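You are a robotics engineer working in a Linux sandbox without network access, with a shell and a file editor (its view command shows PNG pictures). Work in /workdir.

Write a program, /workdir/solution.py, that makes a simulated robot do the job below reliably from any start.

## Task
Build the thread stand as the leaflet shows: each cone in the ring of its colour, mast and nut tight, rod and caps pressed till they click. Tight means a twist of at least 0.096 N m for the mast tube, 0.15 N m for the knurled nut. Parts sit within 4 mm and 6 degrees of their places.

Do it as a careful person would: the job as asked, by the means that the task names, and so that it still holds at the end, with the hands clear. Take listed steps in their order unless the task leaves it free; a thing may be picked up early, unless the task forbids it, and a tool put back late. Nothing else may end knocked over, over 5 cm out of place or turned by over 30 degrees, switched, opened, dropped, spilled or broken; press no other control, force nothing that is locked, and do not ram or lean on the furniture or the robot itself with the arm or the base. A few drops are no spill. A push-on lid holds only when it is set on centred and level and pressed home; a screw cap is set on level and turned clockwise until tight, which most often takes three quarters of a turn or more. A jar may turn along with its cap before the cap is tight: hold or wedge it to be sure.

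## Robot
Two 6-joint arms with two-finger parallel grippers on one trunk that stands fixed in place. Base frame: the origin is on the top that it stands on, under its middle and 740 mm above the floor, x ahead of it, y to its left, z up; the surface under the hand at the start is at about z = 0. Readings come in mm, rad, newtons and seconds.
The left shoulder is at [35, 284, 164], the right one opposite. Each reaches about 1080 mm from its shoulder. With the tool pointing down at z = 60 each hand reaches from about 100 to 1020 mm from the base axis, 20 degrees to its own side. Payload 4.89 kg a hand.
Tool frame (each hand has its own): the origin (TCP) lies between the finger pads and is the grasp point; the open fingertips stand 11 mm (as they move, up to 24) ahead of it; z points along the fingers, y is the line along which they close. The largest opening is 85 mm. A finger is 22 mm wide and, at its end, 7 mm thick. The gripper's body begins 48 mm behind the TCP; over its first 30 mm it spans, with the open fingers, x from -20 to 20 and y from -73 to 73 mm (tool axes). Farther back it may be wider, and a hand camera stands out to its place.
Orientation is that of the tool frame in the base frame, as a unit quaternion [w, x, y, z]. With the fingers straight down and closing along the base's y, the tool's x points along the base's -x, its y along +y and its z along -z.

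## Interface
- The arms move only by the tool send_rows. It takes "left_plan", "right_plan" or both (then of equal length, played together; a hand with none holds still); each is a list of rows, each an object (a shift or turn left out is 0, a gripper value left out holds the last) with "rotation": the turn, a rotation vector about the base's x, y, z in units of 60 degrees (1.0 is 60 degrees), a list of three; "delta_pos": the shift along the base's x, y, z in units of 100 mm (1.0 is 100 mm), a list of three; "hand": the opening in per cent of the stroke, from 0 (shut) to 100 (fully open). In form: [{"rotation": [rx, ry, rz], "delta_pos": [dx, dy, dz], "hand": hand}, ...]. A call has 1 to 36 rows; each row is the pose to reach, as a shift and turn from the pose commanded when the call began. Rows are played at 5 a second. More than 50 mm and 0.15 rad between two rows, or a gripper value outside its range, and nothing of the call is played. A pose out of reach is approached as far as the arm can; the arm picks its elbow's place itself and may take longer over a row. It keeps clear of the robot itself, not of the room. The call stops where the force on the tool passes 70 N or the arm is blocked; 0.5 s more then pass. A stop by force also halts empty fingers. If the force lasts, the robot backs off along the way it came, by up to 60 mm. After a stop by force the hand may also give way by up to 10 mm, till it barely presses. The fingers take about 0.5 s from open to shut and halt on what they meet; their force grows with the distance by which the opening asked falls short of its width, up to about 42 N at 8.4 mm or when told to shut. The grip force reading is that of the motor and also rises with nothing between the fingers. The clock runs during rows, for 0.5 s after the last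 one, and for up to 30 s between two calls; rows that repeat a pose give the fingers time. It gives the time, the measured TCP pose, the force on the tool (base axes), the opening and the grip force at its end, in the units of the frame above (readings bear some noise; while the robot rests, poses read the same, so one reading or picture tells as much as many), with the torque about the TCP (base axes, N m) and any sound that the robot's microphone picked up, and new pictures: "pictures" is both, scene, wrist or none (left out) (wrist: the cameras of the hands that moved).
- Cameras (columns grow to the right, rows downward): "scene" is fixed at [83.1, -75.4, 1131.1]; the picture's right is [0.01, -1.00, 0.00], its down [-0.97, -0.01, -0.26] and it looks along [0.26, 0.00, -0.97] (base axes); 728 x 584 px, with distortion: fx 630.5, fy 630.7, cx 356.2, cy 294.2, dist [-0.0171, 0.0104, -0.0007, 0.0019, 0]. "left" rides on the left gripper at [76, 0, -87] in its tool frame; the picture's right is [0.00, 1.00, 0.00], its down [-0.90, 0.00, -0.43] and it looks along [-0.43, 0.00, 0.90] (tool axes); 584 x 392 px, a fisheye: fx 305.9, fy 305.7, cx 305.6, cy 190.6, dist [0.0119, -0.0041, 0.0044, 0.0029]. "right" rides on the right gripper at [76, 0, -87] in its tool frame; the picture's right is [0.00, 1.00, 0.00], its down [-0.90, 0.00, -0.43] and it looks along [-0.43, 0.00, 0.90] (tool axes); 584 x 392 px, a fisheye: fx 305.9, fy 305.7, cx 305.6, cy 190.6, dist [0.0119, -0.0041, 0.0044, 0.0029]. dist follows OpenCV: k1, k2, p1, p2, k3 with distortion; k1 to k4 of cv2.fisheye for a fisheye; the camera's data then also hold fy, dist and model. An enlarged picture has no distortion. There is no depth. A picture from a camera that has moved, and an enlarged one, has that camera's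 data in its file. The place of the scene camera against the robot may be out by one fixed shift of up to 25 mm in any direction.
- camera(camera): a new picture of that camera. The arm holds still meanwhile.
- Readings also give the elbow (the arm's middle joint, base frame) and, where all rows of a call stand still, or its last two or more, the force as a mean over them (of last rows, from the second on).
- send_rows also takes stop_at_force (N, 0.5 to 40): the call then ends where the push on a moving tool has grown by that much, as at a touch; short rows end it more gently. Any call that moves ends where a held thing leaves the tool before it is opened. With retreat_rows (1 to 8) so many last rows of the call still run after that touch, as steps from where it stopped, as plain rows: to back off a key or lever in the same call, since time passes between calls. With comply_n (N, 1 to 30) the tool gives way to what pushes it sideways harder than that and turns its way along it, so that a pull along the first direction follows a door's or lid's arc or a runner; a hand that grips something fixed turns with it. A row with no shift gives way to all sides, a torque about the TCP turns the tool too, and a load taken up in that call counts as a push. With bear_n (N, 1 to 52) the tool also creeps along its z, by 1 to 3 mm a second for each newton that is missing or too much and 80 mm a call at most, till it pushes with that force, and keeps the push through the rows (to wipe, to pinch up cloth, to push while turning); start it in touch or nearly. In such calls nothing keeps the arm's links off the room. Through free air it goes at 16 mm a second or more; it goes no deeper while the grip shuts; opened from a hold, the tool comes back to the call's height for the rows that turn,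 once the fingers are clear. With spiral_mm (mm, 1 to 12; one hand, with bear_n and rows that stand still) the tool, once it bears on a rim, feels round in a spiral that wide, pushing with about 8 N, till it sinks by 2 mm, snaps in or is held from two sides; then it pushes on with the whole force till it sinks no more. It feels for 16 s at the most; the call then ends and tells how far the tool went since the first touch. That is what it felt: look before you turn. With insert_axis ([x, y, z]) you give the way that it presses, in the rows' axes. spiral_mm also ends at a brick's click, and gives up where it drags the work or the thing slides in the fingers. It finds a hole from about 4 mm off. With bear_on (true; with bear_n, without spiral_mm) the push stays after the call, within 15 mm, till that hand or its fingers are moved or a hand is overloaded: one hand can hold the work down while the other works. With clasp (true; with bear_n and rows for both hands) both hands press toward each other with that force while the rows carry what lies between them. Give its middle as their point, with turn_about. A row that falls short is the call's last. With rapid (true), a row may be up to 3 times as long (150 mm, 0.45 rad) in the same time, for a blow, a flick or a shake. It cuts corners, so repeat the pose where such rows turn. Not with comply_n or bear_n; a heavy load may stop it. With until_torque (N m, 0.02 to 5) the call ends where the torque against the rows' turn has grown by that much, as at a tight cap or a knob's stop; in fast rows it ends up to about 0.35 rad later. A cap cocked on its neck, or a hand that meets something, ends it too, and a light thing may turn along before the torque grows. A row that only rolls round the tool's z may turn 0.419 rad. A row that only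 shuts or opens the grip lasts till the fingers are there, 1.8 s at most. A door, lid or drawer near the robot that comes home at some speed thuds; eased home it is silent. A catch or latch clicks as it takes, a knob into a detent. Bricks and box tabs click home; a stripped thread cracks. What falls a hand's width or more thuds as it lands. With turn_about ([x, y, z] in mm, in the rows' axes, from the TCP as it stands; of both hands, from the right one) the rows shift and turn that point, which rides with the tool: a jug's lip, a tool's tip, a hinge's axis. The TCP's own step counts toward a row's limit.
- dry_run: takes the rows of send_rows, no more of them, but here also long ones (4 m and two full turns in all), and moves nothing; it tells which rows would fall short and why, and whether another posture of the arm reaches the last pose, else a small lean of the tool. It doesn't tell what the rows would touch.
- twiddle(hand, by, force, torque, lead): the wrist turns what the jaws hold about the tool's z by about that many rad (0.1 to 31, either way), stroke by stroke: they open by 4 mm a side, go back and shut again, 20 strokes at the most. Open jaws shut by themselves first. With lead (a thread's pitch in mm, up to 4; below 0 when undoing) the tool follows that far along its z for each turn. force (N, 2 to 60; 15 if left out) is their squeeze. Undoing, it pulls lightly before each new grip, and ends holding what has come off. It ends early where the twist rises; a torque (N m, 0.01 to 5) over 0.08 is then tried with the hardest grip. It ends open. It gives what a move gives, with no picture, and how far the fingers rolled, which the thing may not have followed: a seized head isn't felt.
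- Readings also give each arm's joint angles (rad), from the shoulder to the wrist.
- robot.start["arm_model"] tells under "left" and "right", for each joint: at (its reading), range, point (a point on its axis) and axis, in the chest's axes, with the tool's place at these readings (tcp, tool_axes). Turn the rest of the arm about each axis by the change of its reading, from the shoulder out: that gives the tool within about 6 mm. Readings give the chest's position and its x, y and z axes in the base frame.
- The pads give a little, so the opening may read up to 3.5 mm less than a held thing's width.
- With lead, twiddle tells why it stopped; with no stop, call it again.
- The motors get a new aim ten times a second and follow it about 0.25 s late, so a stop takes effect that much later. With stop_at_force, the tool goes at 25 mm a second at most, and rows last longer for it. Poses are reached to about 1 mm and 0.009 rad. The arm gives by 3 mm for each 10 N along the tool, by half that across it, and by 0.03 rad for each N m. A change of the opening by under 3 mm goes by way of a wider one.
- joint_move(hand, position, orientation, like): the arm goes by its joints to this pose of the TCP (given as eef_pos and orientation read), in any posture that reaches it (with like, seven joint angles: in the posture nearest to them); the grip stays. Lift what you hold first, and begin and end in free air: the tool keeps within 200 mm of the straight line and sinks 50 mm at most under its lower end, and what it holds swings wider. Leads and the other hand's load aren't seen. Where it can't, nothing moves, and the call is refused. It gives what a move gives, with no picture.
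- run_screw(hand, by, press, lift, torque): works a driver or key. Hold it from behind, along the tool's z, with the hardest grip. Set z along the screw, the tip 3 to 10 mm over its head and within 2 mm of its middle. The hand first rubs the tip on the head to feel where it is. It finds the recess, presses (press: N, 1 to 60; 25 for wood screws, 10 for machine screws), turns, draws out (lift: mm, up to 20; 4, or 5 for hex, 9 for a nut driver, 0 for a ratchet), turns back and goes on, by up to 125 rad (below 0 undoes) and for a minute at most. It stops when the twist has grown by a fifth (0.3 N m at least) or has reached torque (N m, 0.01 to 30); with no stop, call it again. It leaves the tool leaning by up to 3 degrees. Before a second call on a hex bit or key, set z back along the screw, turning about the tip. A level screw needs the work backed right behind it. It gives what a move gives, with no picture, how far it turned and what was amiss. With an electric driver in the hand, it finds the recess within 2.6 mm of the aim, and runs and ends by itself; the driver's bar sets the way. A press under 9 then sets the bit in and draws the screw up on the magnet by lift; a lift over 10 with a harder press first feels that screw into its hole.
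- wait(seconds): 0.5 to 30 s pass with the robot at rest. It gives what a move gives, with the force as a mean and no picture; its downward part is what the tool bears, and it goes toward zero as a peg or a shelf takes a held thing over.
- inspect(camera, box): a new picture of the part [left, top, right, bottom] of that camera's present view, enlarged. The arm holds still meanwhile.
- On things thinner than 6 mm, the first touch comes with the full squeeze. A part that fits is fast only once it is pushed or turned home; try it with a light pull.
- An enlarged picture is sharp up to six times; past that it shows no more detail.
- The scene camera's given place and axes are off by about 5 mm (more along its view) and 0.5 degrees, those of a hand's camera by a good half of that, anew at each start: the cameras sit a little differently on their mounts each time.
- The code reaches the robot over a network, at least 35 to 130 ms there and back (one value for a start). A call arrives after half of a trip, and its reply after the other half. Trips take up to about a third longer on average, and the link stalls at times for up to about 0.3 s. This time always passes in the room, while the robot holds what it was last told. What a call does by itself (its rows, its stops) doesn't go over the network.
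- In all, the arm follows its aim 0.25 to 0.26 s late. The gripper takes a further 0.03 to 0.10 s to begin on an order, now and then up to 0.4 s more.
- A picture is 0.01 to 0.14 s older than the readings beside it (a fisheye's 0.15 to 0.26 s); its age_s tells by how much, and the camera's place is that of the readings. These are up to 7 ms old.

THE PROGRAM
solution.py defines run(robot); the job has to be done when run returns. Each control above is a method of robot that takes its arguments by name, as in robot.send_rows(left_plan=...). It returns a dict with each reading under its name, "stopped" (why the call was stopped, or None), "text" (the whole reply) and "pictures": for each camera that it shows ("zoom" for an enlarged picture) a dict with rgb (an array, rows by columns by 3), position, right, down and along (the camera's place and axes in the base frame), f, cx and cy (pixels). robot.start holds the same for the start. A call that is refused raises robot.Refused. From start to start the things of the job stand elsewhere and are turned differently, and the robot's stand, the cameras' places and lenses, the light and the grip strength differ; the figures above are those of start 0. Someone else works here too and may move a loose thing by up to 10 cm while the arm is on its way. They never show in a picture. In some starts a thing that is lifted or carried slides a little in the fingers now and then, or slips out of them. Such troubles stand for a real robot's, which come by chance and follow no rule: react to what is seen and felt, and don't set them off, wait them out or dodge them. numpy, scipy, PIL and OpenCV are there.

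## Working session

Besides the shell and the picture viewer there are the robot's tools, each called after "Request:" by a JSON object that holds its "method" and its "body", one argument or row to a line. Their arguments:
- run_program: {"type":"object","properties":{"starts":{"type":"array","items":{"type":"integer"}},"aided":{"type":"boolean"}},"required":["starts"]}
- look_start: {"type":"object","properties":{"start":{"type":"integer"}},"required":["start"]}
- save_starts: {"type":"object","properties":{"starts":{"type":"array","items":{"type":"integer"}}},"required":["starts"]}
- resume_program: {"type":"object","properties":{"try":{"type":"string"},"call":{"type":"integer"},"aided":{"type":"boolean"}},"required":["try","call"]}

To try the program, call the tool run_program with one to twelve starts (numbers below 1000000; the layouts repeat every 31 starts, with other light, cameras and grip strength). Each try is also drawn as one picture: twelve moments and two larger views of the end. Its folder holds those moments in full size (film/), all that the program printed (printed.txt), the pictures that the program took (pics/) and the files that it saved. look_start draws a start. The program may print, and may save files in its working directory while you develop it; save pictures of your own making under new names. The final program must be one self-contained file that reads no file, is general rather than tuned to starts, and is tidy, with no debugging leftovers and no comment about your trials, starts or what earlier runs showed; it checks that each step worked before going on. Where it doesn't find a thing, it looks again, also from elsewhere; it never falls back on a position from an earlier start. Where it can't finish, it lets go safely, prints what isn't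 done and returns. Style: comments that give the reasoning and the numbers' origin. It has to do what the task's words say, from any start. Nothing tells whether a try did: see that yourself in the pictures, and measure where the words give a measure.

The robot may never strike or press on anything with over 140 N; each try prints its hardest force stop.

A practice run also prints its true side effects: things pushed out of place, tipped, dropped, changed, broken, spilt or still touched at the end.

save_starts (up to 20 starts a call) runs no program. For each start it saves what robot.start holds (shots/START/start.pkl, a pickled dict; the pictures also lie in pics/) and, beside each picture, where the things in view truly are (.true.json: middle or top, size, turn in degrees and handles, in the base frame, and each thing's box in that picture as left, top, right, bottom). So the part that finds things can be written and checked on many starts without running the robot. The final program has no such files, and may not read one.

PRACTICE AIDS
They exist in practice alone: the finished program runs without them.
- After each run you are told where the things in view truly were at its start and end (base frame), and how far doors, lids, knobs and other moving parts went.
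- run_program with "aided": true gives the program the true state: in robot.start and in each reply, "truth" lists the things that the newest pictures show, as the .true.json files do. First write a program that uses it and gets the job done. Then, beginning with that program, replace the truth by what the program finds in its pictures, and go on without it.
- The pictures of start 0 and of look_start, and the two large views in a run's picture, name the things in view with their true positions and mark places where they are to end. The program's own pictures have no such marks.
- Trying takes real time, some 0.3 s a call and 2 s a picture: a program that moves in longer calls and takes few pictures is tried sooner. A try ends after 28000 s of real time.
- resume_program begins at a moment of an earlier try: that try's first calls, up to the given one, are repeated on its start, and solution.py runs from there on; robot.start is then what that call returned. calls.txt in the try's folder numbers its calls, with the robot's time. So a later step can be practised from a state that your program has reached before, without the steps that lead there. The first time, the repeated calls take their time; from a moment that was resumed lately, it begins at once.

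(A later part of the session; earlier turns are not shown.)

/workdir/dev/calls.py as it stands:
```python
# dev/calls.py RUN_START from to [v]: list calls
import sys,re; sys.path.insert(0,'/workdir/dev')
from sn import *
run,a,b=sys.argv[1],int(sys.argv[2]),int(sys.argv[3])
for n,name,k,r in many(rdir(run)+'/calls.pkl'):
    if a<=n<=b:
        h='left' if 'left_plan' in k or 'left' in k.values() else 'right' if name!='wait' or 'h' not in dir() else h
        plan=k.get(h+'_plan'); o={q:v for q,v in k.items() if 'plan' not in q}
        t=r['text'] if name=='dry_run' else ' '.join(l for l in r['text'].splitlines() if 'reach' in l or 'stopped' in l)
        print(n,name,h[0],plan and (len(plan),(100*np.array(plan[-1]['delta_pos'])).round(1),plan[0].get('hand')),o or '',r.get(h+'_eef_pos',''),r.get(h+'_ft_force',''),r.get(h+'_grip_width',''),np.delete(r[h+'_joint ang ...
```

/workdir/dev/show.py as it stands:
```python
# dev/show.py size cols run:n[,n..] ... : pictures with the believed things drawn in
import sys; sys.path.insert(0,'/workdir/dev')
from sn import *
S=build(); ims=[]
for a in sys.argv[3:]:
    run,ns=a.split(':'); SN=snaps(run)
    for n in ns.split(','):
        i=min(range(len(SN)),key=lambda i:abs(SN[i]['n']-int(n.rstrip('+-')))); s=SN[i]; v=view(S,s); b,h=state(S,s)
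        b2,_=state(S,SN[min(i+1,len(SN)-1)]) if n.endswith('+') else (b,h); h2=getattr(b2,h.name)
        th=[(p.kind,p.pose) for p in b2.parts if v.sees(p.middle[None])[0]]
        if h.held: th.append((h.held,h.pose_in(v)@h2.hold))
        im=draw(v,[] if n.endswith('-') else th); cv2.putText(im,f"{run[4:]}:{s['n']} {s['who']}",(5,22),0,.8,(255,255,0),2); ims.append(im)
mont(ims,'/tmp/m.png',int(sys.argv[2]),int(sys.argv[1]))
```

```bash
cd /workdir/dev; cat p/p3a_view.py p/p3b_fit.py p/p4_find.py
```

```text
# --------------------------------------------------------------------- pictures

def level_grid(middle, half, cell, z):
    xs, ys = [centre + np.arange(-reach, reach + cell / 2, cell) for centre, reach in zip(middle, half)]
    return np.stack(np.broadcast_arrays(xs[:, None], ys, float(z)), -1)


class View:
    """One picture of a hand camera, with the camera's place and what the arms hide."""

    def __init__(self, picture, correction, balls):
        self.rgb = np.asarray(picture['rgb'], np.uint8)
        self.size = np.array(self.rgb.shape[1::-1])
        self.focal = np.array([picture['f'], picture.get('fy', picture['f'])], float)
        self.centre = np.array([picture['cx'], picture['cy']], float)
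        self.fisheye = list(picture['dist']) if picture.get('model') == 'fisheye' else None
        axes = np.array([picture['right'], picture['down'], picture['along']], float).T
        self.given = frame(picture['position'], rotation(turn_of(axes)))
        self.balls = balls
        self.correct(correction)

    def correct(self, correction):
        """Apply the mount's error: a shift and a turn in the camera's own axes."""
        pose = self.given @ frame(correction[:3], rotation(correction[3:]))
        self.eye, self.axes = pose[:3, 3], pose[:3, :3]

    def _bend(self, angle):
        return np.polyval(self.fisheye[::-1] + [1], angle ** 2)

    def project(self, points):
        local = (np.asarray(points, float) - self.eye) @ self.axes
        if self.fisheye is None:
            return self.centre + self.focal * local[..., :2] / np.maximum(local[..., 2:], 1)
        angle = np.arctan2(norm(local[..., :2]), local[..., 2])
        return self.centre + self.focal * unit(local[..., :2]) * (angle * self._bend(angle))[..., None]

    def rays(self, pixels):
        flat = (np.asarray(pixels, float) - self.centre) / self.focal
        if self.fisheye is not None:
            angle = norm(flat)
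            for _ in range(3):
                angle = norm(flat) / self._bend(angle)
            flat = unit(flat) * np.tan(angle)[..., None]
        return unit(np.concatenate([flat, np.ones_like(flat[..., :1])], -1)) @ self.axes.T

    def on_level(self, pixels, z):
        """Where the pixels' rays meet the level z."""
        rays = self.rays(pixels)
        return self.eye + rays * (z - self.eye[2]) / np.minimum(rays[..., 2:], -1e-3)

    def scale(self, point):
        """Pixels per mm at a point."""
        return self.focal[0] / norm(point - self.eye)

    def sees(self, points, border=3):
        pixels = self.project(points)
        inside = ((pixels > border) & (pixels < self.size - 1 - border)).all(-1)
        inside[inside] = ~behind(self.balls, self.eye, points[inside])
        return inside

    def sample(self, pixels):
        """Colours between the pixels."""
        pixels = np.clip(pixels, 0, self.size - 1.001)
        x, y = np.moveaxis(pixels.astype(int), -1, 0)
        across, down = np.moveaxis(pixels % 1, -1, 0)[..., None].astype(np.float32)
        upper, lower = [(1 - across) * self.rgb[row, x] + across * self.rgb[row, x + 1] for row in (y, y + 1)]
        return (1 - down) * upper + down * lower

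    def colours(self, points):
        return self.sample(self.project(points))

    def plan(self, middle, half, cell, z):
        """The level z as a map, rows along x and columns along y: its points, their colours, which are in sight."""
        grid = level_grid(middle, half, cell, z)
        every = max(1, int(8 / cell))
        seen = cv2.resize(self.sees(grid[::every, ::every]).astype(np.float32), grid.shape[1::-1])
        return grid, self.colours(grid), seen > 0.99


# ------------------------------------------------------ fitting shapes to pictures

# Weights of log red, green and blue that set each colour off from the wood and
# the grey trays. Differences of logs do not depend on exposure or colour cast.
TELLING = {'white': (-0.5, 0, 1.5), 'black': (0, -1, 0), 'red': (1, -1, 0), 'teal': (-1, 1, 0),
           'purple': (0.5, -1.5, 1), 'yellow': (0, 1, -1)}


def log_colours(rgb):
    return np.log(np.asarray(rgb, np.float32) + 12)  # the offset tames the grain in the dark


def likeness(rgb, colour):
    """Grows with the likeness to a colour; for 'ring', to any strong colour."""
    if colour == 'ring':
        return np.minimum(norm(np.diff(log_colours(rgb))), 0.7)
    return log_colours(rgb) @ np.float32(TELLING[colour])


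def colour_name(rgb):
    """Name a colour by its red-green and yellow-blue balance; wood lies near (0.2, 0.35)."""
    red, green, blue = log_colours(rgb)
    reddish, yellowish = red - green, green - blue
    if reddish < -0.3:
        return 'teal'
    if yellowish < -0.22 and reddish > 0.1:
        return 'purple'
    if reddish > 0.42 and yellowish < 1.15 * reddish:
        return 'red'
    if yellowish > 0.42 + 0.9 * max(reddish, 0):
        return 'yellow'
    return 'wood' if reddish + yellowish > 0.4 else 'grey'


def edge_peaks(view, edges, reach, colour=None):
    """Places (mm along the normals) and contrasts of the picture's edges near the model's.

    With a colour, only edges at which that colour ends as in the model count.
    """
    spacing = max(0.5 / view.scale(edges.points[0]), reach / 12)
    count = int(reach / spacing) + 5
    offsets = np.arange(-count, count + 1) * spacing
    pixels = view.project(edges.points)
    steps = view.project(edges.points + edges.normals) - pixels
    colours = view.sample(pixels[:, None] + offsets[:, None] * steps[:, None])
    if colour:
        contrast = -4 * ndimage.gaussian_filter1d(likeness(colours, colour) * edges.paint[:, None], 1.6, 1, order=1)
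    else:
        slopes = ndimage.gaussian_filter1d(colours, 1.6, 1, order=1)
        contrast = 4 * norm(slopes) / norm(colours.mean(1) + 30)[:, None]
    before, here, after = contrast[:, :-2], contrast[:, 1:-1], contrast[:, 2:]
    peak = (here > before) & (here >= after) & (here > 0)
    between = peak * (after - before) / np.maximum(4 * here - 2 * before - 2 * after, 1e-9)
    return offsets[1:-1] + spacing * between, here * peak


def fit(shape, views, pose, reaches, prior, doubt, colour=None, calibrate=None, solids=()):
    """Move a pose until the shape's edges lie on those of the pictures.

    Edges are sought within each of the `reaches` in turn. The pose is drawn
    towards `prior`; `doubt` gives that pose's uncertainty along and about its
    own axes. The girth is left a little free, or 0.1 mm of error in it would pass for
    some mm of distance. With `calibrate`, a hand's camera correction is fitted as well.
    """
    firmness = 1 / np.r_[doubt, shape.girth_doubt, [5.0] * 3, [0.01] * 3][:13 if calibrate else 7]
    for reach in reaches:
        middle, axes, batches = carry(pose, shape.middle)[0], prior[:3, :3], []
        for view in views:
            edges = shape.edges(view, pose)
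            whole = edges.lengths[edges.paint != 0].sum() if colour else edges.lengths.sum()
            edges = pick_edges(edges, view.sees(edges.points) & ((edges.paint != 0) | (not colour))
                               & ~hidden_by(solids, view.eye, edges.points))
            if len(edges.points) < 4:
                continue
            swelling = ((edges.points - middle) @ pose[:3, :2] * (edges.normals @ pose[:3, :2])).sum(1)
            slopes = [edges.normals @ axes, np.cross(edges.points - middle, edges.normals) @ axes, swelling[:, None]]
            if calibrate:
                slopes += [-edges.normals @ view.axes, np.cross(view.eye - edges.points, edges.normals) @ view.axes]
            places, contrasts = edge_peaks(view, edges, reach, colour)
            # Errors of neighbouring samples go together: a picture counts as 40 measurements.
            noise = 0.08 + 0.3 / view.scale(middle) + reach / 25
            batches.append((np.hstack(slopes), places, contrasts ** 2 / (contrasts ** 2 + (0.3 if colour else 0.1) ** 2),
                            40 * edges.lengths / whole / noise ** 2, noise))
        astray = np.r_[(middle - carry(prior, shape.middle)[0]) @ axes, turn_of(pose[:3, :3] @ axes.T) @ axes,
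                       0, calibrate.correction if calibrate else []]
        step = np.zeros(len(firmness))
        for width in reach * np.array([0.6, 0.45, 0.3]):
            normal, pull = np.diag(firmness ** 2), -firmness ** 2 * astray
            for slopes, places, strengths, weights, noise in batches:
                merits = strengths / (1 + ((places - (slopes @ step)[:, None]) / max(width, 2 * noise)) ** 2) ** 2
                best = np.arange(len(places)), merits.argmax(1)
                weighted = slopes.T * weights * merits[best]
                normal, pull = normal + weighted @ slopes, pull + weighted @ places[best]
            step = np.linalg.solve(normal, pull)
        pose = frame(middle + axes @ step[:3], rotation(axes @ step[3:6])) @ shifted(pose, -middle)
        if calibrate:
            calibrate.correction = calibrate.correction + step[7:]
            for view in views:
                view.correct(calibrate.correction)
    return pose


def hidden_by(solids, eye, points):
    """Which points lie behind one of the solids."""
    hidden = np.zeros(len(points), bool)
    for solid in solids:
        hidden |= solid.cuts(points + 3 * unit(eye - points), eye)
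    return hidden


def support(shape, view, pose, solids=()):
    """The share of the edges in sight that the picture bears out, and the share that is in sight."""
    edges = shape.edges(view, pose)
    weights = edges.lengths * np.where(edges.outer, 1, 0.3)
    seen = view.sees(edges.points) & ~hidden_by(solids, view.eye, edges.points)
    if seen.sum() < 4:
        return 0.0, 0.0
    slack = 0.35 + 0.7 / view.scale(edges.points[0])
    places, contrasts = edge_peaks(view, pick_edges(edges, seen), 2 * slack)
    found = (np.clip(contrasts / 0.04 - 0.6, 0, 1) * np.clip(1.5 - np.abs(places) / slack, 0, 1)).max(1)
    return weights[seen] @ found / weights[seen].sum(), weights[seen].sum() / weights.sum()


def outline_match(kind, view, pose):
    """The share of the coloured outline that lies within 2 mm of one in the picture."""
    edges = kind.edges(view, pose)
    edges = pick_edges(edges, (edges.paint != 0) & view.sees(edges.points))
    if len(edges.points) < 4:
        return 0.0
    places, contrasts = edge_peaks(view, edges, 4, kind.colour)
    return np.average((np.minimum(contrasts / 0.2, 1) * np.clip(1.5 - np.abs(places) / 2, 0, 1)).max(1),
                      weights=edges.lengths)


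# --------------------------------------------------------------- finding things

def find_bench(views):
    """Place the bench by its two grey trays, which are far less red than the wood round them."""
    cell = 3.0
    local = level_grid((0, 0), (174, 465), cell, 0)[..., :2]
    outside = (np.abs(np.abs(local) - [0, Bench.TRAY_ASIDE]) - (Bench.TRAY_HALF - 4)).max(-1)  # a 4 mm wooden rim
    pattern = (np.clip(outside / cell, -1, 1) * (np.abs(outside) < 24)).astype(np.float32)
    pattern[pattern > 0] *= -pattern[pattern < 0].sum() / pattern[pattern > 0].sum()
    score = 0
    for view in views:
        grid, colours, seen = view.plan((390, 0), (390, 900), cell, TRAY_TOP)
        warmth = log_colours(colours) @ [2, 0, -1]
        sides = np.clip((warmth - np.percentile(warmth[seen], (8, 70)).mean()) / 0.2, -1, 1) * seen
        score = score + cv2.filter2D(sides, -1, pattern, borderType=cv2.BORDER_CONSTANT) / np.abs(pattern).sum()
    return Bench(grid.reshape(-1, 3)[np.argmax(score), :2]) if score.max() > 0.4 else None


def spots(view, kind):
    """Pixels at the middle of spots of the kind's colour and size, the clearest first."""
    zoom = min(1.0, 0.4 / view.scale(view.on_level(view.size / 2, kind.spot[2])))
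    scale = zoom * view.scale(view.on_level(view.size / 2, kind.spot[2]))
    small = likeness(cv2.resize(view.rgb, None, fx=zoom, fy=zoom, interpolation=cv2.INTER_AREA), kind.colour)
    inside, outside = [cv2.GaussianBlur(small, (0, 0), share * kind.radius * scale) for share in (0.5, 0.15)]
    around = [ndimage.shift(outside, way[:2] * (min(kind.span, 2.1 * kind.radius) + 8) * scale, order=0, mode='nearest') for way in circle(10)]
    contrast = inside - np.sort(around, 0)[-4]  # a neighbour may fill three of the ten directions
    peaks = (contrast == ndimage.maximum_filter(contrast, int(1.5 * kind.radius * scale))) & (contrast > 0.17)
    return (np.argwhere(peaks)[np.argsort(-contrast[peaks]), ::-1] + 0.5) / zoom - 0.5


def sweep(shape, view, seeds, reach):
    """Slide each seed pose over the table to where the picture's edges run as the shape's do; the best first."""
    level = np.median(shape.edges(view, seeds[0]).points[:, 2])
    places = np.array([carry(seed, shape.middle)[0, :2] for seed in seeds])
    room = int(shape.span) + 30
    grid, colours, seen = view.plan((places.min(0) + places.max(0)) / 2, np.ptp(places, axis=0) / 2 + reach + room,
                                    1.0, level)
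    # Directions are doubled, so that the two senses of an edge count alike.
    along_x, along_y = np.gradient(cv2.GaussianBlur(log_colours(colours), (0, 0), 0.7), axis=(0, 1))
    field = ((along_x + 1j * along_y) ** 2).sum(-1)
    field *= seen / (np.abs(field) + 0.003)
    field = cv2.GaussianBlur(np.dstack([field.real, field.imag]).astype(np.float32), (0, 0), 0.8)
    found = []
    for seed, place in zip(seeds, places):
        edges = shape.edges(view, seed)
        points, beside = [view.on_level(view.project(edges.points + out), level)[:, :2] for out in (0, edges.normals)]
        doubled = (unit(beside - points) @ [1, 1j]) ** 2 * edges.lengths / edges.lengths.sum()
        pattern = np.zeros((2 * room + 1, 2 * room + 1, 2), np.float32)
        np.add.at(pattern, tuple(np.clip(np.rint(points - place).astype(int) + room, 0, 2 * room).T),
                  np.c_[doubled.real, doubled.imag])
        x, y = np.maximum(np.rint(place - grid[0, 0, :2] - reach - room).astype(int), 0)
        scores = cv2.matchTemplate(field[x:, y:][:2 * (reach + room), :2 * (reach + room)], pattern, cv2.TM_CCORR)
        i, j = np.unravel_index(np.argmax(scores), scores.shape)
        found.append((scores.max(), shifted(seed, np.r_[grid[x + i + room, y + j + room, :2] - place, 0])))
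    return [pose for score, pose in sorted(found, key=lambda entry: -entry[0]) if score > 0.12]


def fit_base(views, pose, solids, reach, calibrate=None):
    """The base's pose from its rings and spindles, and the least support that one of the views gives it."""
    prior = frame(pose[:3, 3] * [1, 1, 0], about(2, np.arctan2(pose[1, 0], pose[0, 0])))
    doubt = (50, 50, 5, 0.003, 0.003, 1) if calibrate else (50, 50, 1, 0.005, 0.005, 1)
    pose = fit(BASE, views, prior, np.geomspace(reach, 3, 4), prior, doubt, 'ring', calibrate, solids)
    pose = fit(BASE, views, pose, (2, 1.5, 1, 0.7), prior, doubt, None, calibrate, solids)
    return pose, min(borne_out * (in_sight > 0.08) for borne_out, in_sight in
                     (support(BASE, view, pose, solids) for view in views))


def ring_colours(view, pose):
    """The order of the four colours round the base that fits the picture best."""
    seen = view.sees(carry(pose, RINGS))
    names = [[colour_name(rgb) for rgb in ring[shown]] for ring, shown in zip(view.colours(carry(pose, RINGS)), seen)]
    return max(itertools.permutations(COLOURS),
               key=lambda order: sum(np.sqrt(ring.count(colour)) for ring, colour in zip(names, order)))


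def loose_doubt(kind, pose, bench):
    """A loose part may lie anywhere, but its height and tilt are known, unless it lies or spans an edge."""
    upward = np.abs(pose[2, :3])
    play = 0.6 if upward[2] > 0.99 and bench.even(pose[:3, 3], kind.sprawl + 10) else 3.0
    return np.r_[1 / (upward / play + 0.02), 1 / ((1 - upward) * kind.sprawl / play + 1)]


def close_fit(kind, views, pose, prior, doubt, solids=()):
    """The last, fine part of a fit. Ribs and wires, 2 mm thick, catch only from near: they get several starts."""
    reaches = (1.3, 1.3) if kind.wires else (3, 2, 1.3)
    spins = np.arange(-2, 3) * 3.3 / kind.sprawl * (0.5 if kind.wires else 1) if kind.period else [0.0]
    options = [(fit(kind, views, pose @ spun, reaches, prior @ spun, doubt, solids=solids), prior @ spun)
               for spun in frame(axes=about(2, spins))]
    pose, prior = max(options, key=lambda option: len(options) > 1 and support(kind, views[-1], option[0])[0])
    return fit(kind, views, pose, (1.3, 0.8, 0.6), prior, doubt, solids=solids)


def has_colour(kind, view, pose):
    edges = kind.edges(view, pose)
    edges = pick_edges(edges, (edges.paint > 0) & view.sees(edges.points))
    if len(edges.points) < 4:
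        return not kind.colour
    inside, outside = [view.colours(edges.points + out * edges.normals) for out in (-2.5, 2.5)]
    name = colour_name(np.median(inside, 0))
    right = name in ('grey', 'wood') if kind.colour in ('black', 'white') else name == kind.colour
    return right and np.median(likeness(inside, kind.colour) - likeness(outside, kind.colour)) > 0.08


def find_kind(kind, view, bench, solids, fallen=False):
    """The parts of a kind that a view shows; `fallen` also looks for ones that are not upright."""
    found = []

    def judge(pose, prior):
        pose = close_fit(kind, [view], pose, prior, loose_doubt(kind, prior, bench))
        borne_out, in_sight = support(kind, view, pose, solids)
        bottom = carry(pose, kind.points)[:, 2].min()
        enough = 0.8 if kind in (MAST, ROD) and pose[2, 2] < 0.9 else 0.6  # a tray's rim looks much like a lying rod
        if borne_out > enough and in_sight > 0.55 and -9 < bottom < BASE_TOP + 18 and has_colour(kind, view, pose):
            # Seen from one side, a flat part also fits fairly well when tilted: upright has the benefit.
            found.append(Part(kind, pose, borne_out * in_sight ** 0.3 - 0.07 * (pose[2, 2] < 0.995)))
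        return borne_out

    def settle_on(pixel, tilts, headings):
        """Judge the two resting poses that, drawn to a spot's outline, match it best."""
        options = []
        for tilt, heading in itertools.product(tilts, headings):
            spot = carry(kind.resting(0 * UP, tilt, heading), kind.spot)[0]
            level = bench.level(view.on_level(pixel, spot[2]))
            prior = kind.resting(view.on_level(pixel, level + spot[2]) - spot, tilt, heading)
            pose = fit(kind, [view], prior, kind.span * np.array([0.5, 0.3, 0.15, 0.1]), prior,
                       loose_doubt(kind, prior, bench), kind.colour)
            options.append((outline_match(kind, view, pose), pose, prior))
        options.sort(key=lambda option: -option[0])
        return max([judge(pose, prior) for match, pose, prior in options[:2] if match > 0.5], default=0.0)

    def sweep_twice(seeds, reach, turns):
        for rough in sweep(kind, view, seeds, reach)[:4]:
            for pose in sweep(kind, view, turned_about(rough, carry(rough, kind.middle)[0], about(2, turns)), 12)[:1]:
                if judge(pose, pose) > 0.85:
                    return

    if not kind.colour:  # bare metal mirrors its surroundings and is known by its edges alone
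        if kind is not GUIDE and view.sees(bench.block(kind.name)[None] + UP * kind.height)[0]:
            sweep_twice([kind.resting(bench.block(kind.name))], 110 if fallen else 25, [0.0])
        if kind is GUIDE or (fallen and not found):
            centre = view.on_level(view.size / 2, TRAY_TOP / 2)
            sweep_twice([kind.resting(centre, sum(kind.fallen), heading)
                         for heading in np.arange(0, kind.period or 2 * np.pi, 0.06)],
                        min(280, int(0.55 * view.size[0] / view.scale(centre))), np.linspace(-0.06, 0.06, 9))
        return distinct(found)[:1]
    headings = np.arange(10) * np.pi / 5
    for pixel in spots(view, kind):
        place = view.on_level(pixel, kind.spot[2] / 2)
        names = map(colour_name, view.colours(place + 0.6 * kind.radius * circle(8)))
        if not (bench.holds(place, -20) and view.sees(place[None])[0]) or (
                kind.colour in COLOURS and kind.colour not in names):
            continue
        best = settle_on(pixel, [0.0], [0.0])
        if 0.4 < best < 0.85:  # it may lean on an edge
            best = max(best, settle_on(pixel, [0.3], headings))
        if best < 0.75 and (fallen or kind in CONES.values()):
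            settle_on(pixel, kind.fallen, headings)
    return found


def distinct(parts):
    """Of parts that claim the same place, keep the best."""
    kept = []
    for part in sorted(parts, key=lambda part: -part.merit):
        if all(norm(part.middle - other.middle) > 0.7 * (part.kind.radius + other.kind.radius)
               and other.distance(part.middle) > 0 for other in kept):
            kept.append(part)
    return kept


def best_fit(kind, views, starts, doubt, solids=(), good=0.88):
    """Fit from one start after the other until the views bear the result out well."""
    best = Part(kind, starts[0], 0.0)
    for start in starts:
        pose = close_fit(kind, views, start, start, doubt, solids)
        supports = [support(kind, view, pose, solids)[0] for view in views]
        merit = (min(supports) + np.mean(supports)) / 2
        if merit > best.merit + 0.02:
            best = Part(kind, pose, merit)
        if best.merit > good:
            break
    return best
```

```bash
cd /workdir; cat dev/ctx.sh; W=170 dev/ctx.sh 021_43 "has moved between" 3 0 | head -40; echo; W=170 dev/ctx.sh 021_49 "has moved between" 3 0 | head -20
```

```text
#!/bin/bash
# dev/ctx.sh 021_36 pattern before after [max]
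grep -m ${5:-1} -B $3 -A $4 -E "$2" /workdir/runs/${1/_/_start}/out.txt | sed -E 's/^\[([0-9]+) [0-9]+s\]/\1/; s/, /,/g' | cut -c1-${W:-170}
118 plan_grasp pad right c28 lean24 open75 direct=False 
126 take_in holder[371,-97,24] t14 m0.89; pad[411,73,42] t55 m0.57 
126 plan_grasp pad right c64 lean14 open75 direct=False 
setback: the pad has moved between two pictures

640 plan_grasp holder right c33 lean26 open59 direct=True 
644 take_in cap[263,-412,13] t25 m0.79; holder[223,-329,25] t175 m0.56 
644 plan_grasp holder right c229 lean56 open61 direct=False 
setback: the holder has moved between two pictures
```

```bash
cd /workdir; W=170 dev/ctx.sh 021_58 "STOPPED" 6 4 | head -30; cat dev/sn.py | head -80
```

```text
130 line F4 touch short[0.1,-0.3,11.8] F[-0.3,-0.9,-0.5] foot z28.4 w18.4 
134 line F4 touch short[-0.1,0.0,11.8] F[0.6,-0.9,0.4] foot z28.4 w18.4 
138 line F4 touch short[0.1,0.7,3.3] F[-0.2,1.0,0.2] foot z19.9 w18.4 
138 peck mast True foot-top[1.4,0.7,-10.6] 
139 line F5 touch short[0.2,0.7,4.4] F[1.0,1.6,-0.3] foot z19.9 w18.4 
140 twiddle {'fingers rolled': 12.566,'strokes': 6} z 167.2 M [0.01,-0.02,-0.01]
141 STOPPED twiddle the twist at the wrist rose to the torque asked for
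141 twiddle {'fingers rolled': 11.921,'strokes': 7} z 165.0 M [-0.02,-0.01,0.0]
141 screw True 
147 fit_base 1v s0.96 d[-0.0,0.3,-0.0] 
147 inspect_seat mast[333,-176,91] t0 m0.97 m0.97 d[0.1,-0.2,-0.0] yaw1.0 
# snapshots of whole-program runs: snaps(S,run) -> list of dicts with .view ; state(S,run,snap) -> Builder at that moment
import sys; sys.path.insert(0,'/workdir/dev')
from ds import *
def many(f):
    f=open(f,'rb'); o=[]
    while True:
        try: o.append(pickle.load(f))
        except Exception: return o
def rdir(run): return run if run.startswith('/') else '/workdir/runs/'+run.replace('_','_start')
def snaps(run):
    o=many(rdir(run)+'/snaps.pkl')
    fs=sorted((f for f in glob.glob(rdir(run)+'/pics/*.png') if '/000_' not in f),key=lambda f:int(f.split('/')[-1].split('_')[0]))
    for s,f in zip(o,fs): s['file']=f; s['run']=run; s['who']=[b for b in s['by'] if b not in('look_at','<listcomp>')][-1]
    return o
def kinds(S): return {k.name:k for k in S.ORDER}
def view(S,s):
    v=S.View.__new__(S.View); v.__dict__.update(s['view']); v.file=s['file']
    v.rgb=cv2.imread(v.file)[...,::-1].copy(); return v
def state(S,s):
    class R:
        start=pickle.load(open(rdir(s['run'])+'/start.pkl','rb'))
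        class Refused(Exception): pass
    b=S.Builder(R); K=kinds(S); b.left.readings.update(s['readings'])
    for h in b.hands: h.__dict__.update(s['hands'][h.name]); h.held=h.held and K[h.held]
    if s['bench']: b.bench=S.Bench(s['bench']['middle'][:2]); b.bench.__dict__.update(s['bench'])
    if s['stand']: b.bench.stand=S.Stand(s['stand'][0]); b.stand.colours=s['stand'][1]; b.stand.on_pins=[(K[k],p) for k,p in s['stand'][2]]
    b.parts=[S.Part(K[k],p,m) for k,p,m in s['parts']]; b.to_do=[K[k] for k in s['to_do']] if 'to_do' in s else S.ORDER[s['done']:]
    return b,getattr(b,s['hand'])
def at(S,run,n):
    s=[s for s in snaps(run) if s['n']==n][0]; return (s,view(S,s),*state(S,s))
def draw(v,things,crop=None,k=1):
    im=cv2.resize(v.rgb,None,fx=k,fy=k,interpolation=cv2.INTER_CUBIC)
    for shape,pose in things:
        for p in (v.project(shape.edges(v,pose).points)+.5)*k-.5: cv2.circle(im,tuple(int(round(x*8)) for x in p),7,(255,0,255),-1,cv2.LINE_AA,3)
    if crop is not None:
        px=v.project(crop)*k; lo=np.maximum(px.min(0),0).astype(int); hi=px.max(0).astype(int); im=im[lo[1]:hi[1],lo[0]:hi[0]]
    return im
def P(p): return f'{p.kind.name}{p.middle.round().astype(int).tolist()} t{np.degrees(np.arccos(min(1,p.pose[2,2]))):.0f} m{p.merit:.2f}'
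```

```bash
cd /workdir; grep -n -E "pad" runs/021_start43/out.txt | head -40 | sed -E 's/^[0-9]+:\[([0-9]+) [0-9]+s\]/\1/; s/, /,/g' | grep -v plan_grasp | cut -c1-200 | head -30; python3 dev/show.py 450 3 021_43:126+,126-,131- 021_49:644+,644- ; W=170 dev/ctx.sh 021_58 "fingers shut at 38" 9 0
```

```text
68 take_in pad[292,212,15] t1 m0.92; red cone[422,402,60] t1 m0.86; pad[214,332,7] t11 m0.86; cap[170,20,15] t4 m0.78; yellow cone[150,236,50] t0 m0.75; nut[461,251,15] t3 m0.74; cap[131,-111,16] t4 m
73 take_in pad[570,470,6] t0 m0.93; purple cone[558,377,50] t1 m0.86; nut[461,249,15] t2 m0.85; red cone[424,402,58] t0 m0.85 
78 take_in pad[264,425,15] t1 m0.89; pad[215,330,7] t11 m0.81; teal cone[176,500,50] t0 m0.80 
82 take_in cap[168,18,9] t1 m0.93; yellow cone[149,236,50] t0 m0.82; pad[214,333,11] t21 m0.71 
89 take_in cap[230,-391,17] t2 m0.94; guide[362,-197,13] t0 m0.92; holder[346,-404,27] t0 m0.91; holder[376,-305,27] t0 m0.90; cap[129,-113,9] t1 m0.84; mast[469,-366,83] t0 m0.83; holder[372,-98,24] 
101 take_in yellow cone[150,237,50] t0 m0.89; pad[215,335,7] t13 m0.63 
126 take_in holder[371,-97,24] t14 m0.89; pad[411,73,42] t55 m0.57 
31:setback: the pad has moved between two pictures
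135 take_in pad[396,1,44] t49 m0.55 
35:setback: the pad has moved between two pictures
143 take_in holder[370,-97,24] t14 m0.90; pad[411,75,44] t133 m0.61 
39:setback: the pad has moved between two pictures
155 take_in pad[397,-0,43] t46 m0.59 
43:setback: the pad has moved between two pictures
210 take_in pad[291,213,14] t0 m0.87 
214 pin_down pad[291,213,14] t0 m0.89 d[-0.0,-0.1,-0.3] 
218 close_on pad w56.3 off[-0.3,1.9,0.0] F[0.6,0.1,0.9] 
229 peck pad True foot-top[0.4,0.9,-11.0] 
239 inspect_seat pad[318,103,24] t1 m0.85 m0.85 d[0.1,-0.2,1.2] yaw-0.0 
83:pad is in place
245 take_in holder[373,-98,25] t16 m0.66; pad[410,75,43] t46 m0.59 
87:setback: the pad has moved between two pictures
255 take_in pad[263,425,14] t0 m0.84 
259 pin_down pad[263,425,13] t0 m0.84 d[-0.0,-0.0,-1.5] 
183 inspect_seat pad[279,-216,23] t0 m0.94 m0.94 d[0.4,-0.3,0.7] yaw-0.7 
pad is in place
183 plan_grasp pad left c4 lean1 open75 direct=True 
190 take_in pad[285,112,14] t0 m0.85; purple cone[189,92,51] t9 m0.67 
190 plan_grasp pad left c1 lean0 open75 direct=True 
194 pin_down pad[285,112,15] t0 m0.90 d[0.0,0.0,1.5] 
194 plan_grasp pad left c0 lean0 open75 direct=True 
197 line F8 free short[0.3,0.1,-1.5] F[-0.6,-0.7,0.1] 
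198 STOPPED send_rows stopped in row 1 (left hand): the force on the tool passed its limit at 70 N (the readings are from after the stop); the commanded pose is now the m
setback: the fingers shut at 38 mm,not on the pad
```

View /tmp/m.png

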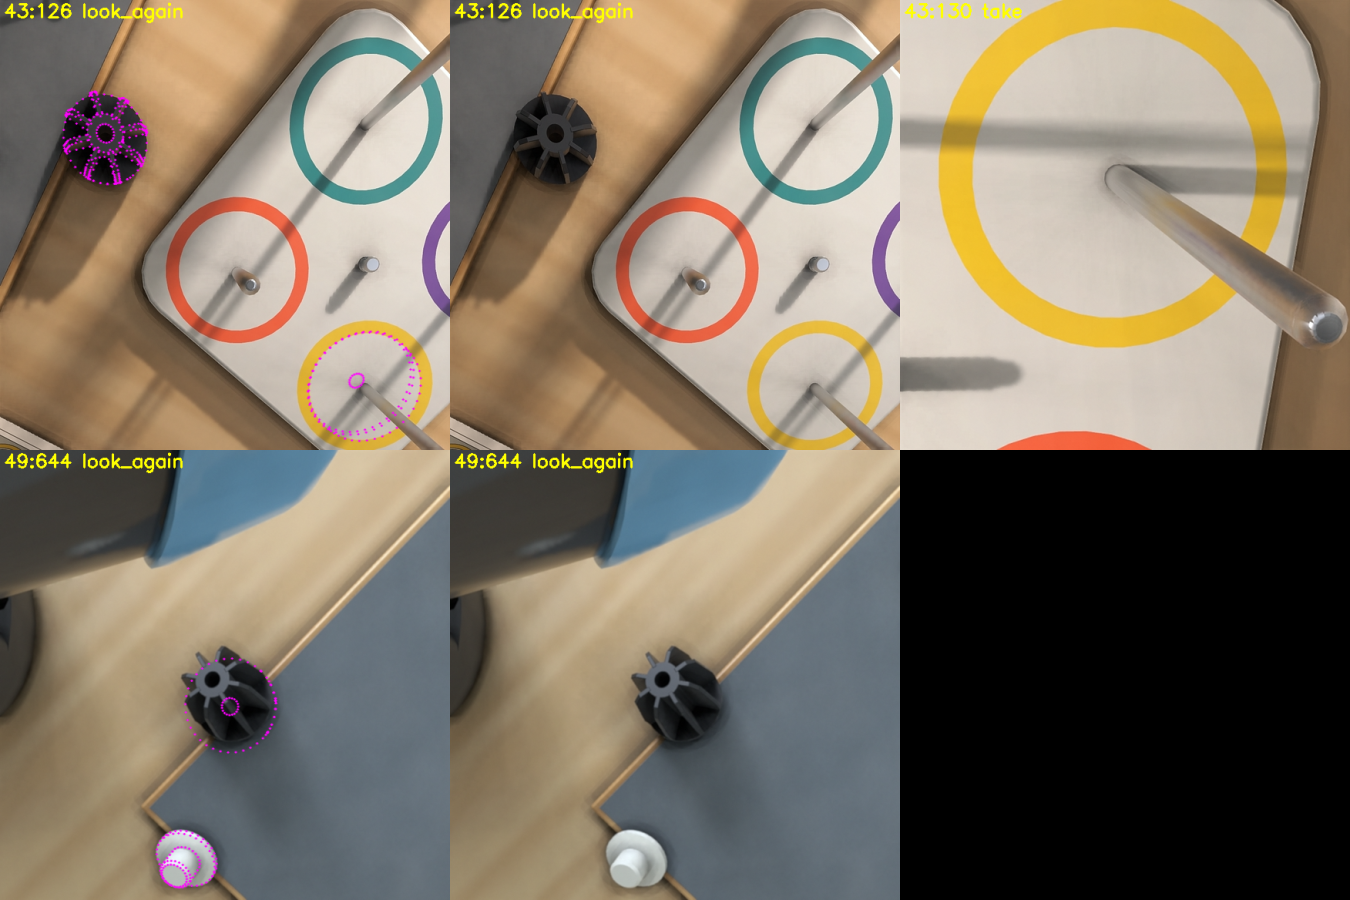

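```bash
cd /workdir; python3 dev/calls.py 021_58 196 201 v | cut -c1-420; grep -A8 "fingers shut at 38" runs/021_start58/out.txt | cut -c1-170;  python3 dev/show.py 450 3 021_58:190+,194+,194- >/dev/null; cp /tmp/m.png /tmp/m2.png;  python3 dev/show.py 450 3 021_43:126+,126-,131- 021_49:644+,644- >/dev/null
```

```text
196 send_rows l (3, array([-0. ,  0.2,  0. ]), 88.58823529411765)  [285.4, 112.1, 134.6] [0.9, -1.0, -0.1] 74.9 [ 0.58 -0.18  2.3   2.11  1.57  0.07] 
197 send_rows l (21, array([  -0.3,    0.2, -103.3]), None) {'stop_at_force': 8} [285.2, 112.5, 30.0] [-0.6, -0.7, 0.1] 74.9 [0.58 0.06 2.44 2.5  1.57 0.07] 
198 send_rows l (1, array([0., 0., 0.]), 0.0)  [285.1, 112.3, 30.7] [-1.4, -0.8, 2.1] 38.4 [0.58 0.06 2.44 2.5  1.57 0.07] stopped in row 1 (left hand): the force on the tool passed its limit at 70 N (the readings are from after the stop); the commanded pose is now the measured one
199 send_rows l (1, array([0., 0., 0.]), 79.17647058823529)  [285.1, 112.3, 30.6] [-0.8, -0.3, -0.3] 67.4 [0.58 0.06 2.44 2.5  1.57 0.07] 
200 send_rows l (6, array([  0.8,  -0.2, 104.7]), None)  [286.3, 112.4, 134.9] [-0.2, -0.5, 0.6] 67.4 [ 0.58 -0.18  2.3   2.11  1.57  0.07] 
201 dry_run l (5, array([ 39.6, -40.6,  35.7]), None)      every row is in reach
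setback: the fingers shut at 38 mm, not on the pad
[200 365s] plan_grasp pad left c3 lean0 open75 direct=True 
[204 369s] take_in pad[371, 106, 14] t0 m0.91; purple cone[189, 91, 55] t11 m0.68 
[204 369s] plan_grasp pad left c2 lean0 open75 direct=True 
[208 373s] pin_down pad[372, 106, 12] t0 m0.89 d[0.7, -0.1, -1.9] 
[208 373s] plan_grasp pad left c6 lean0 open75 direct=True 
[211 380s] line F8 free short[-0.3, -0.2, 0.3] F[-0.2, 0.5, 0.1] 
[212 382s] close_on pad w54.0 off[-0.5, -0.3, 0.4] F[-0.4, 0.4, 0.5] 
[218 389s] measure_hold m0.91 foot[-0.1, 0.3, 20.8] d[0.2, 0.3, -1.6] axis[-0.4, -0.9] 
```

```bash
cd /workdir; W=130 dev/ctx.sh 021_39 "do not come into line" 14 3; echo; W=130 dev/ctx.sh 021_49 "do not come into line" 12 3; echo; W=150 dev/ctx.sh 021_59 "has moved between" 2 0 2;  W=150 dev/ctx.sh 021_35 "has moved between" 2 3; W=150 dev/ctx.sh 021_39 "finds no viewpoint" 3 3
```

```text
734 line F8 free short[0.2,0.6,-0.0] F[0.7,-0.4,-0.5] 
735 close_on red cone w46.8 off[0.2,0.6,0.2] F[-0.6,0.6,0.5] 
744 measure_hold m0.86 foot[-74.8,-0.1,11.0] d[-3.2,-0.1,-0.1] axis[57.2,0.3] 
745 fit_base 1v s0.00 d[0.0,0.0,-0.1] 
749 fit_base 1v s0.94 d[0.1,0.4,-0.4] 
753 measure_hold m0.82 foot[-75.1,-0.3,10.8] d[-0.3,-0.2,-0.2] axis[57.2,0.4] 
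754 fit_base 1v s0.00 d[0.0,0.0,0.3] 
759 fit_base 1v s0.94 d[-0.2,-0.0,0.1] 
763 measure_hold m0.84 foot[-75.8,0.0,11.0] d[-0.7,0.3,0.2] axis[57.2,0.2] 
764 fit_base 1v s0.00 d[0.2,0.2,0.2] 
768 fit_base 1v s0.93 d[0.4,0.2,-0.1] 
772 measure_hold m0.84 foot[-75.8,-0.1,11.3] d[-0.0,-0.1,0.3] axis[57.2,0.3] 
773 fit_base 1v s0.00 d[-0.3,0.4,0.3] 
777 fit_base 1v s0.94 d[-0.1,-0.3,0.0] 
setback: the red cone and its pin do not come into line
781 measure_hold m0.86 foot[-75.9,-0.1,12.1] d[-0.1,-0.0,0.9] axis[57.1,0.3] 
782 fit_base 1v s0.00 d[0.0,0.0,0.2] 
786 fit_base 1v s0.94 d[0.1,0.0,-0.0] 

902 measure_hold m0.87 foot[-72.8,0.1,11.3] d[-1.2,0.1,1.6] axis[57.3,-0.2] 
903 fit_base 1v s0.00 d[0.0,-0.0,0.3] 
908 fit_base 1v s0.94 d[-0.1,0.4,0.1] 
913 measure_hold m0.84 foot[-72.7,0.1,11.2] d[0.1,-0.0,-0.1] axis[57.3,-0.1] 
914 fit_base 1v s0.00 d[0.0,0.0,0.2] 
919 fit_base 1v s0.94 d[-0.2,0.1,0.1] 
924 measure_hold m0.84 foot[-72.6,0.1,11.2] d[0.1,-0.0,-0.1] axis[57.3,-0.1] 
925 fit_base 1v s0.00 d[2.2,0.1,0.1] 
930 fit_base 1v s0.94 d[-0.7,0.1,-0.0] 
934 measure_hold m0.84 foot[-72.6,0.0,11.4] d[0.0,-0.0,0.2] axis[57.3,-0.1] 
935 fit_base 1v s0.00 d[1.4,0.2,0.2] 
939 fit_base 1v s0.95 d[-0.0,-0.3,-0.1] 
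setback: the red cone and its pin do not come into line
944 measure_hold m0.84 foot[-72.6,0.0,11.5] d[0.0,-0.0,0.1] axis[57.3,-0.1] 
945 fit_base 1v s0.00 d[1.3,0.2,0.2] 
950 fit_base 1v s0.94 d[-0.2,0.1,0.1] 

217 take_in pad[111,246,6] t0 m0.58; pad[304,239,43] t127 m0.46 
217 plan_grasp pad left c103 lean37 open75 direct=False 
setback: the pad has moved between two pictures
--
226 take_in pad[229,237,44] t48 m0.56 
226 plan_grasp pad left c38 lean18 open75 direct=False 
setback: the pad has moved between two pictures
472 take_in red cone[341,104,64] t0 m0.86; nut[237,93,20] t19 m0.78; teal cone[432,146,61] t1 m0.72 
472 plan_grasp red cone right c1 lean0 open66 direct=True 
setback: the red cone has moved between two pictures
476 plan_grasp red cone right c3 lean0 open66 direct=True 
480 take_in red cone[302,30,58] t0 m0.80; nut[237,92,19] t15 m0.77; purple cone[423,26,60] t0 m0.74; teal cone[432,146,61] t1 m0.70 
480 plan_grasp red cone right c4 lean0 open66 direct=True 
215 may_play REFUSED 
216 may_play REFUSED 
217 may_play REFUSED 
setback: the left camera finds no viewpoint
217 plan_grasp yellow cone left c25 lean31 open66 direct=False 
218 may_play REFUSED 
219 may_play REFUSED 
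```

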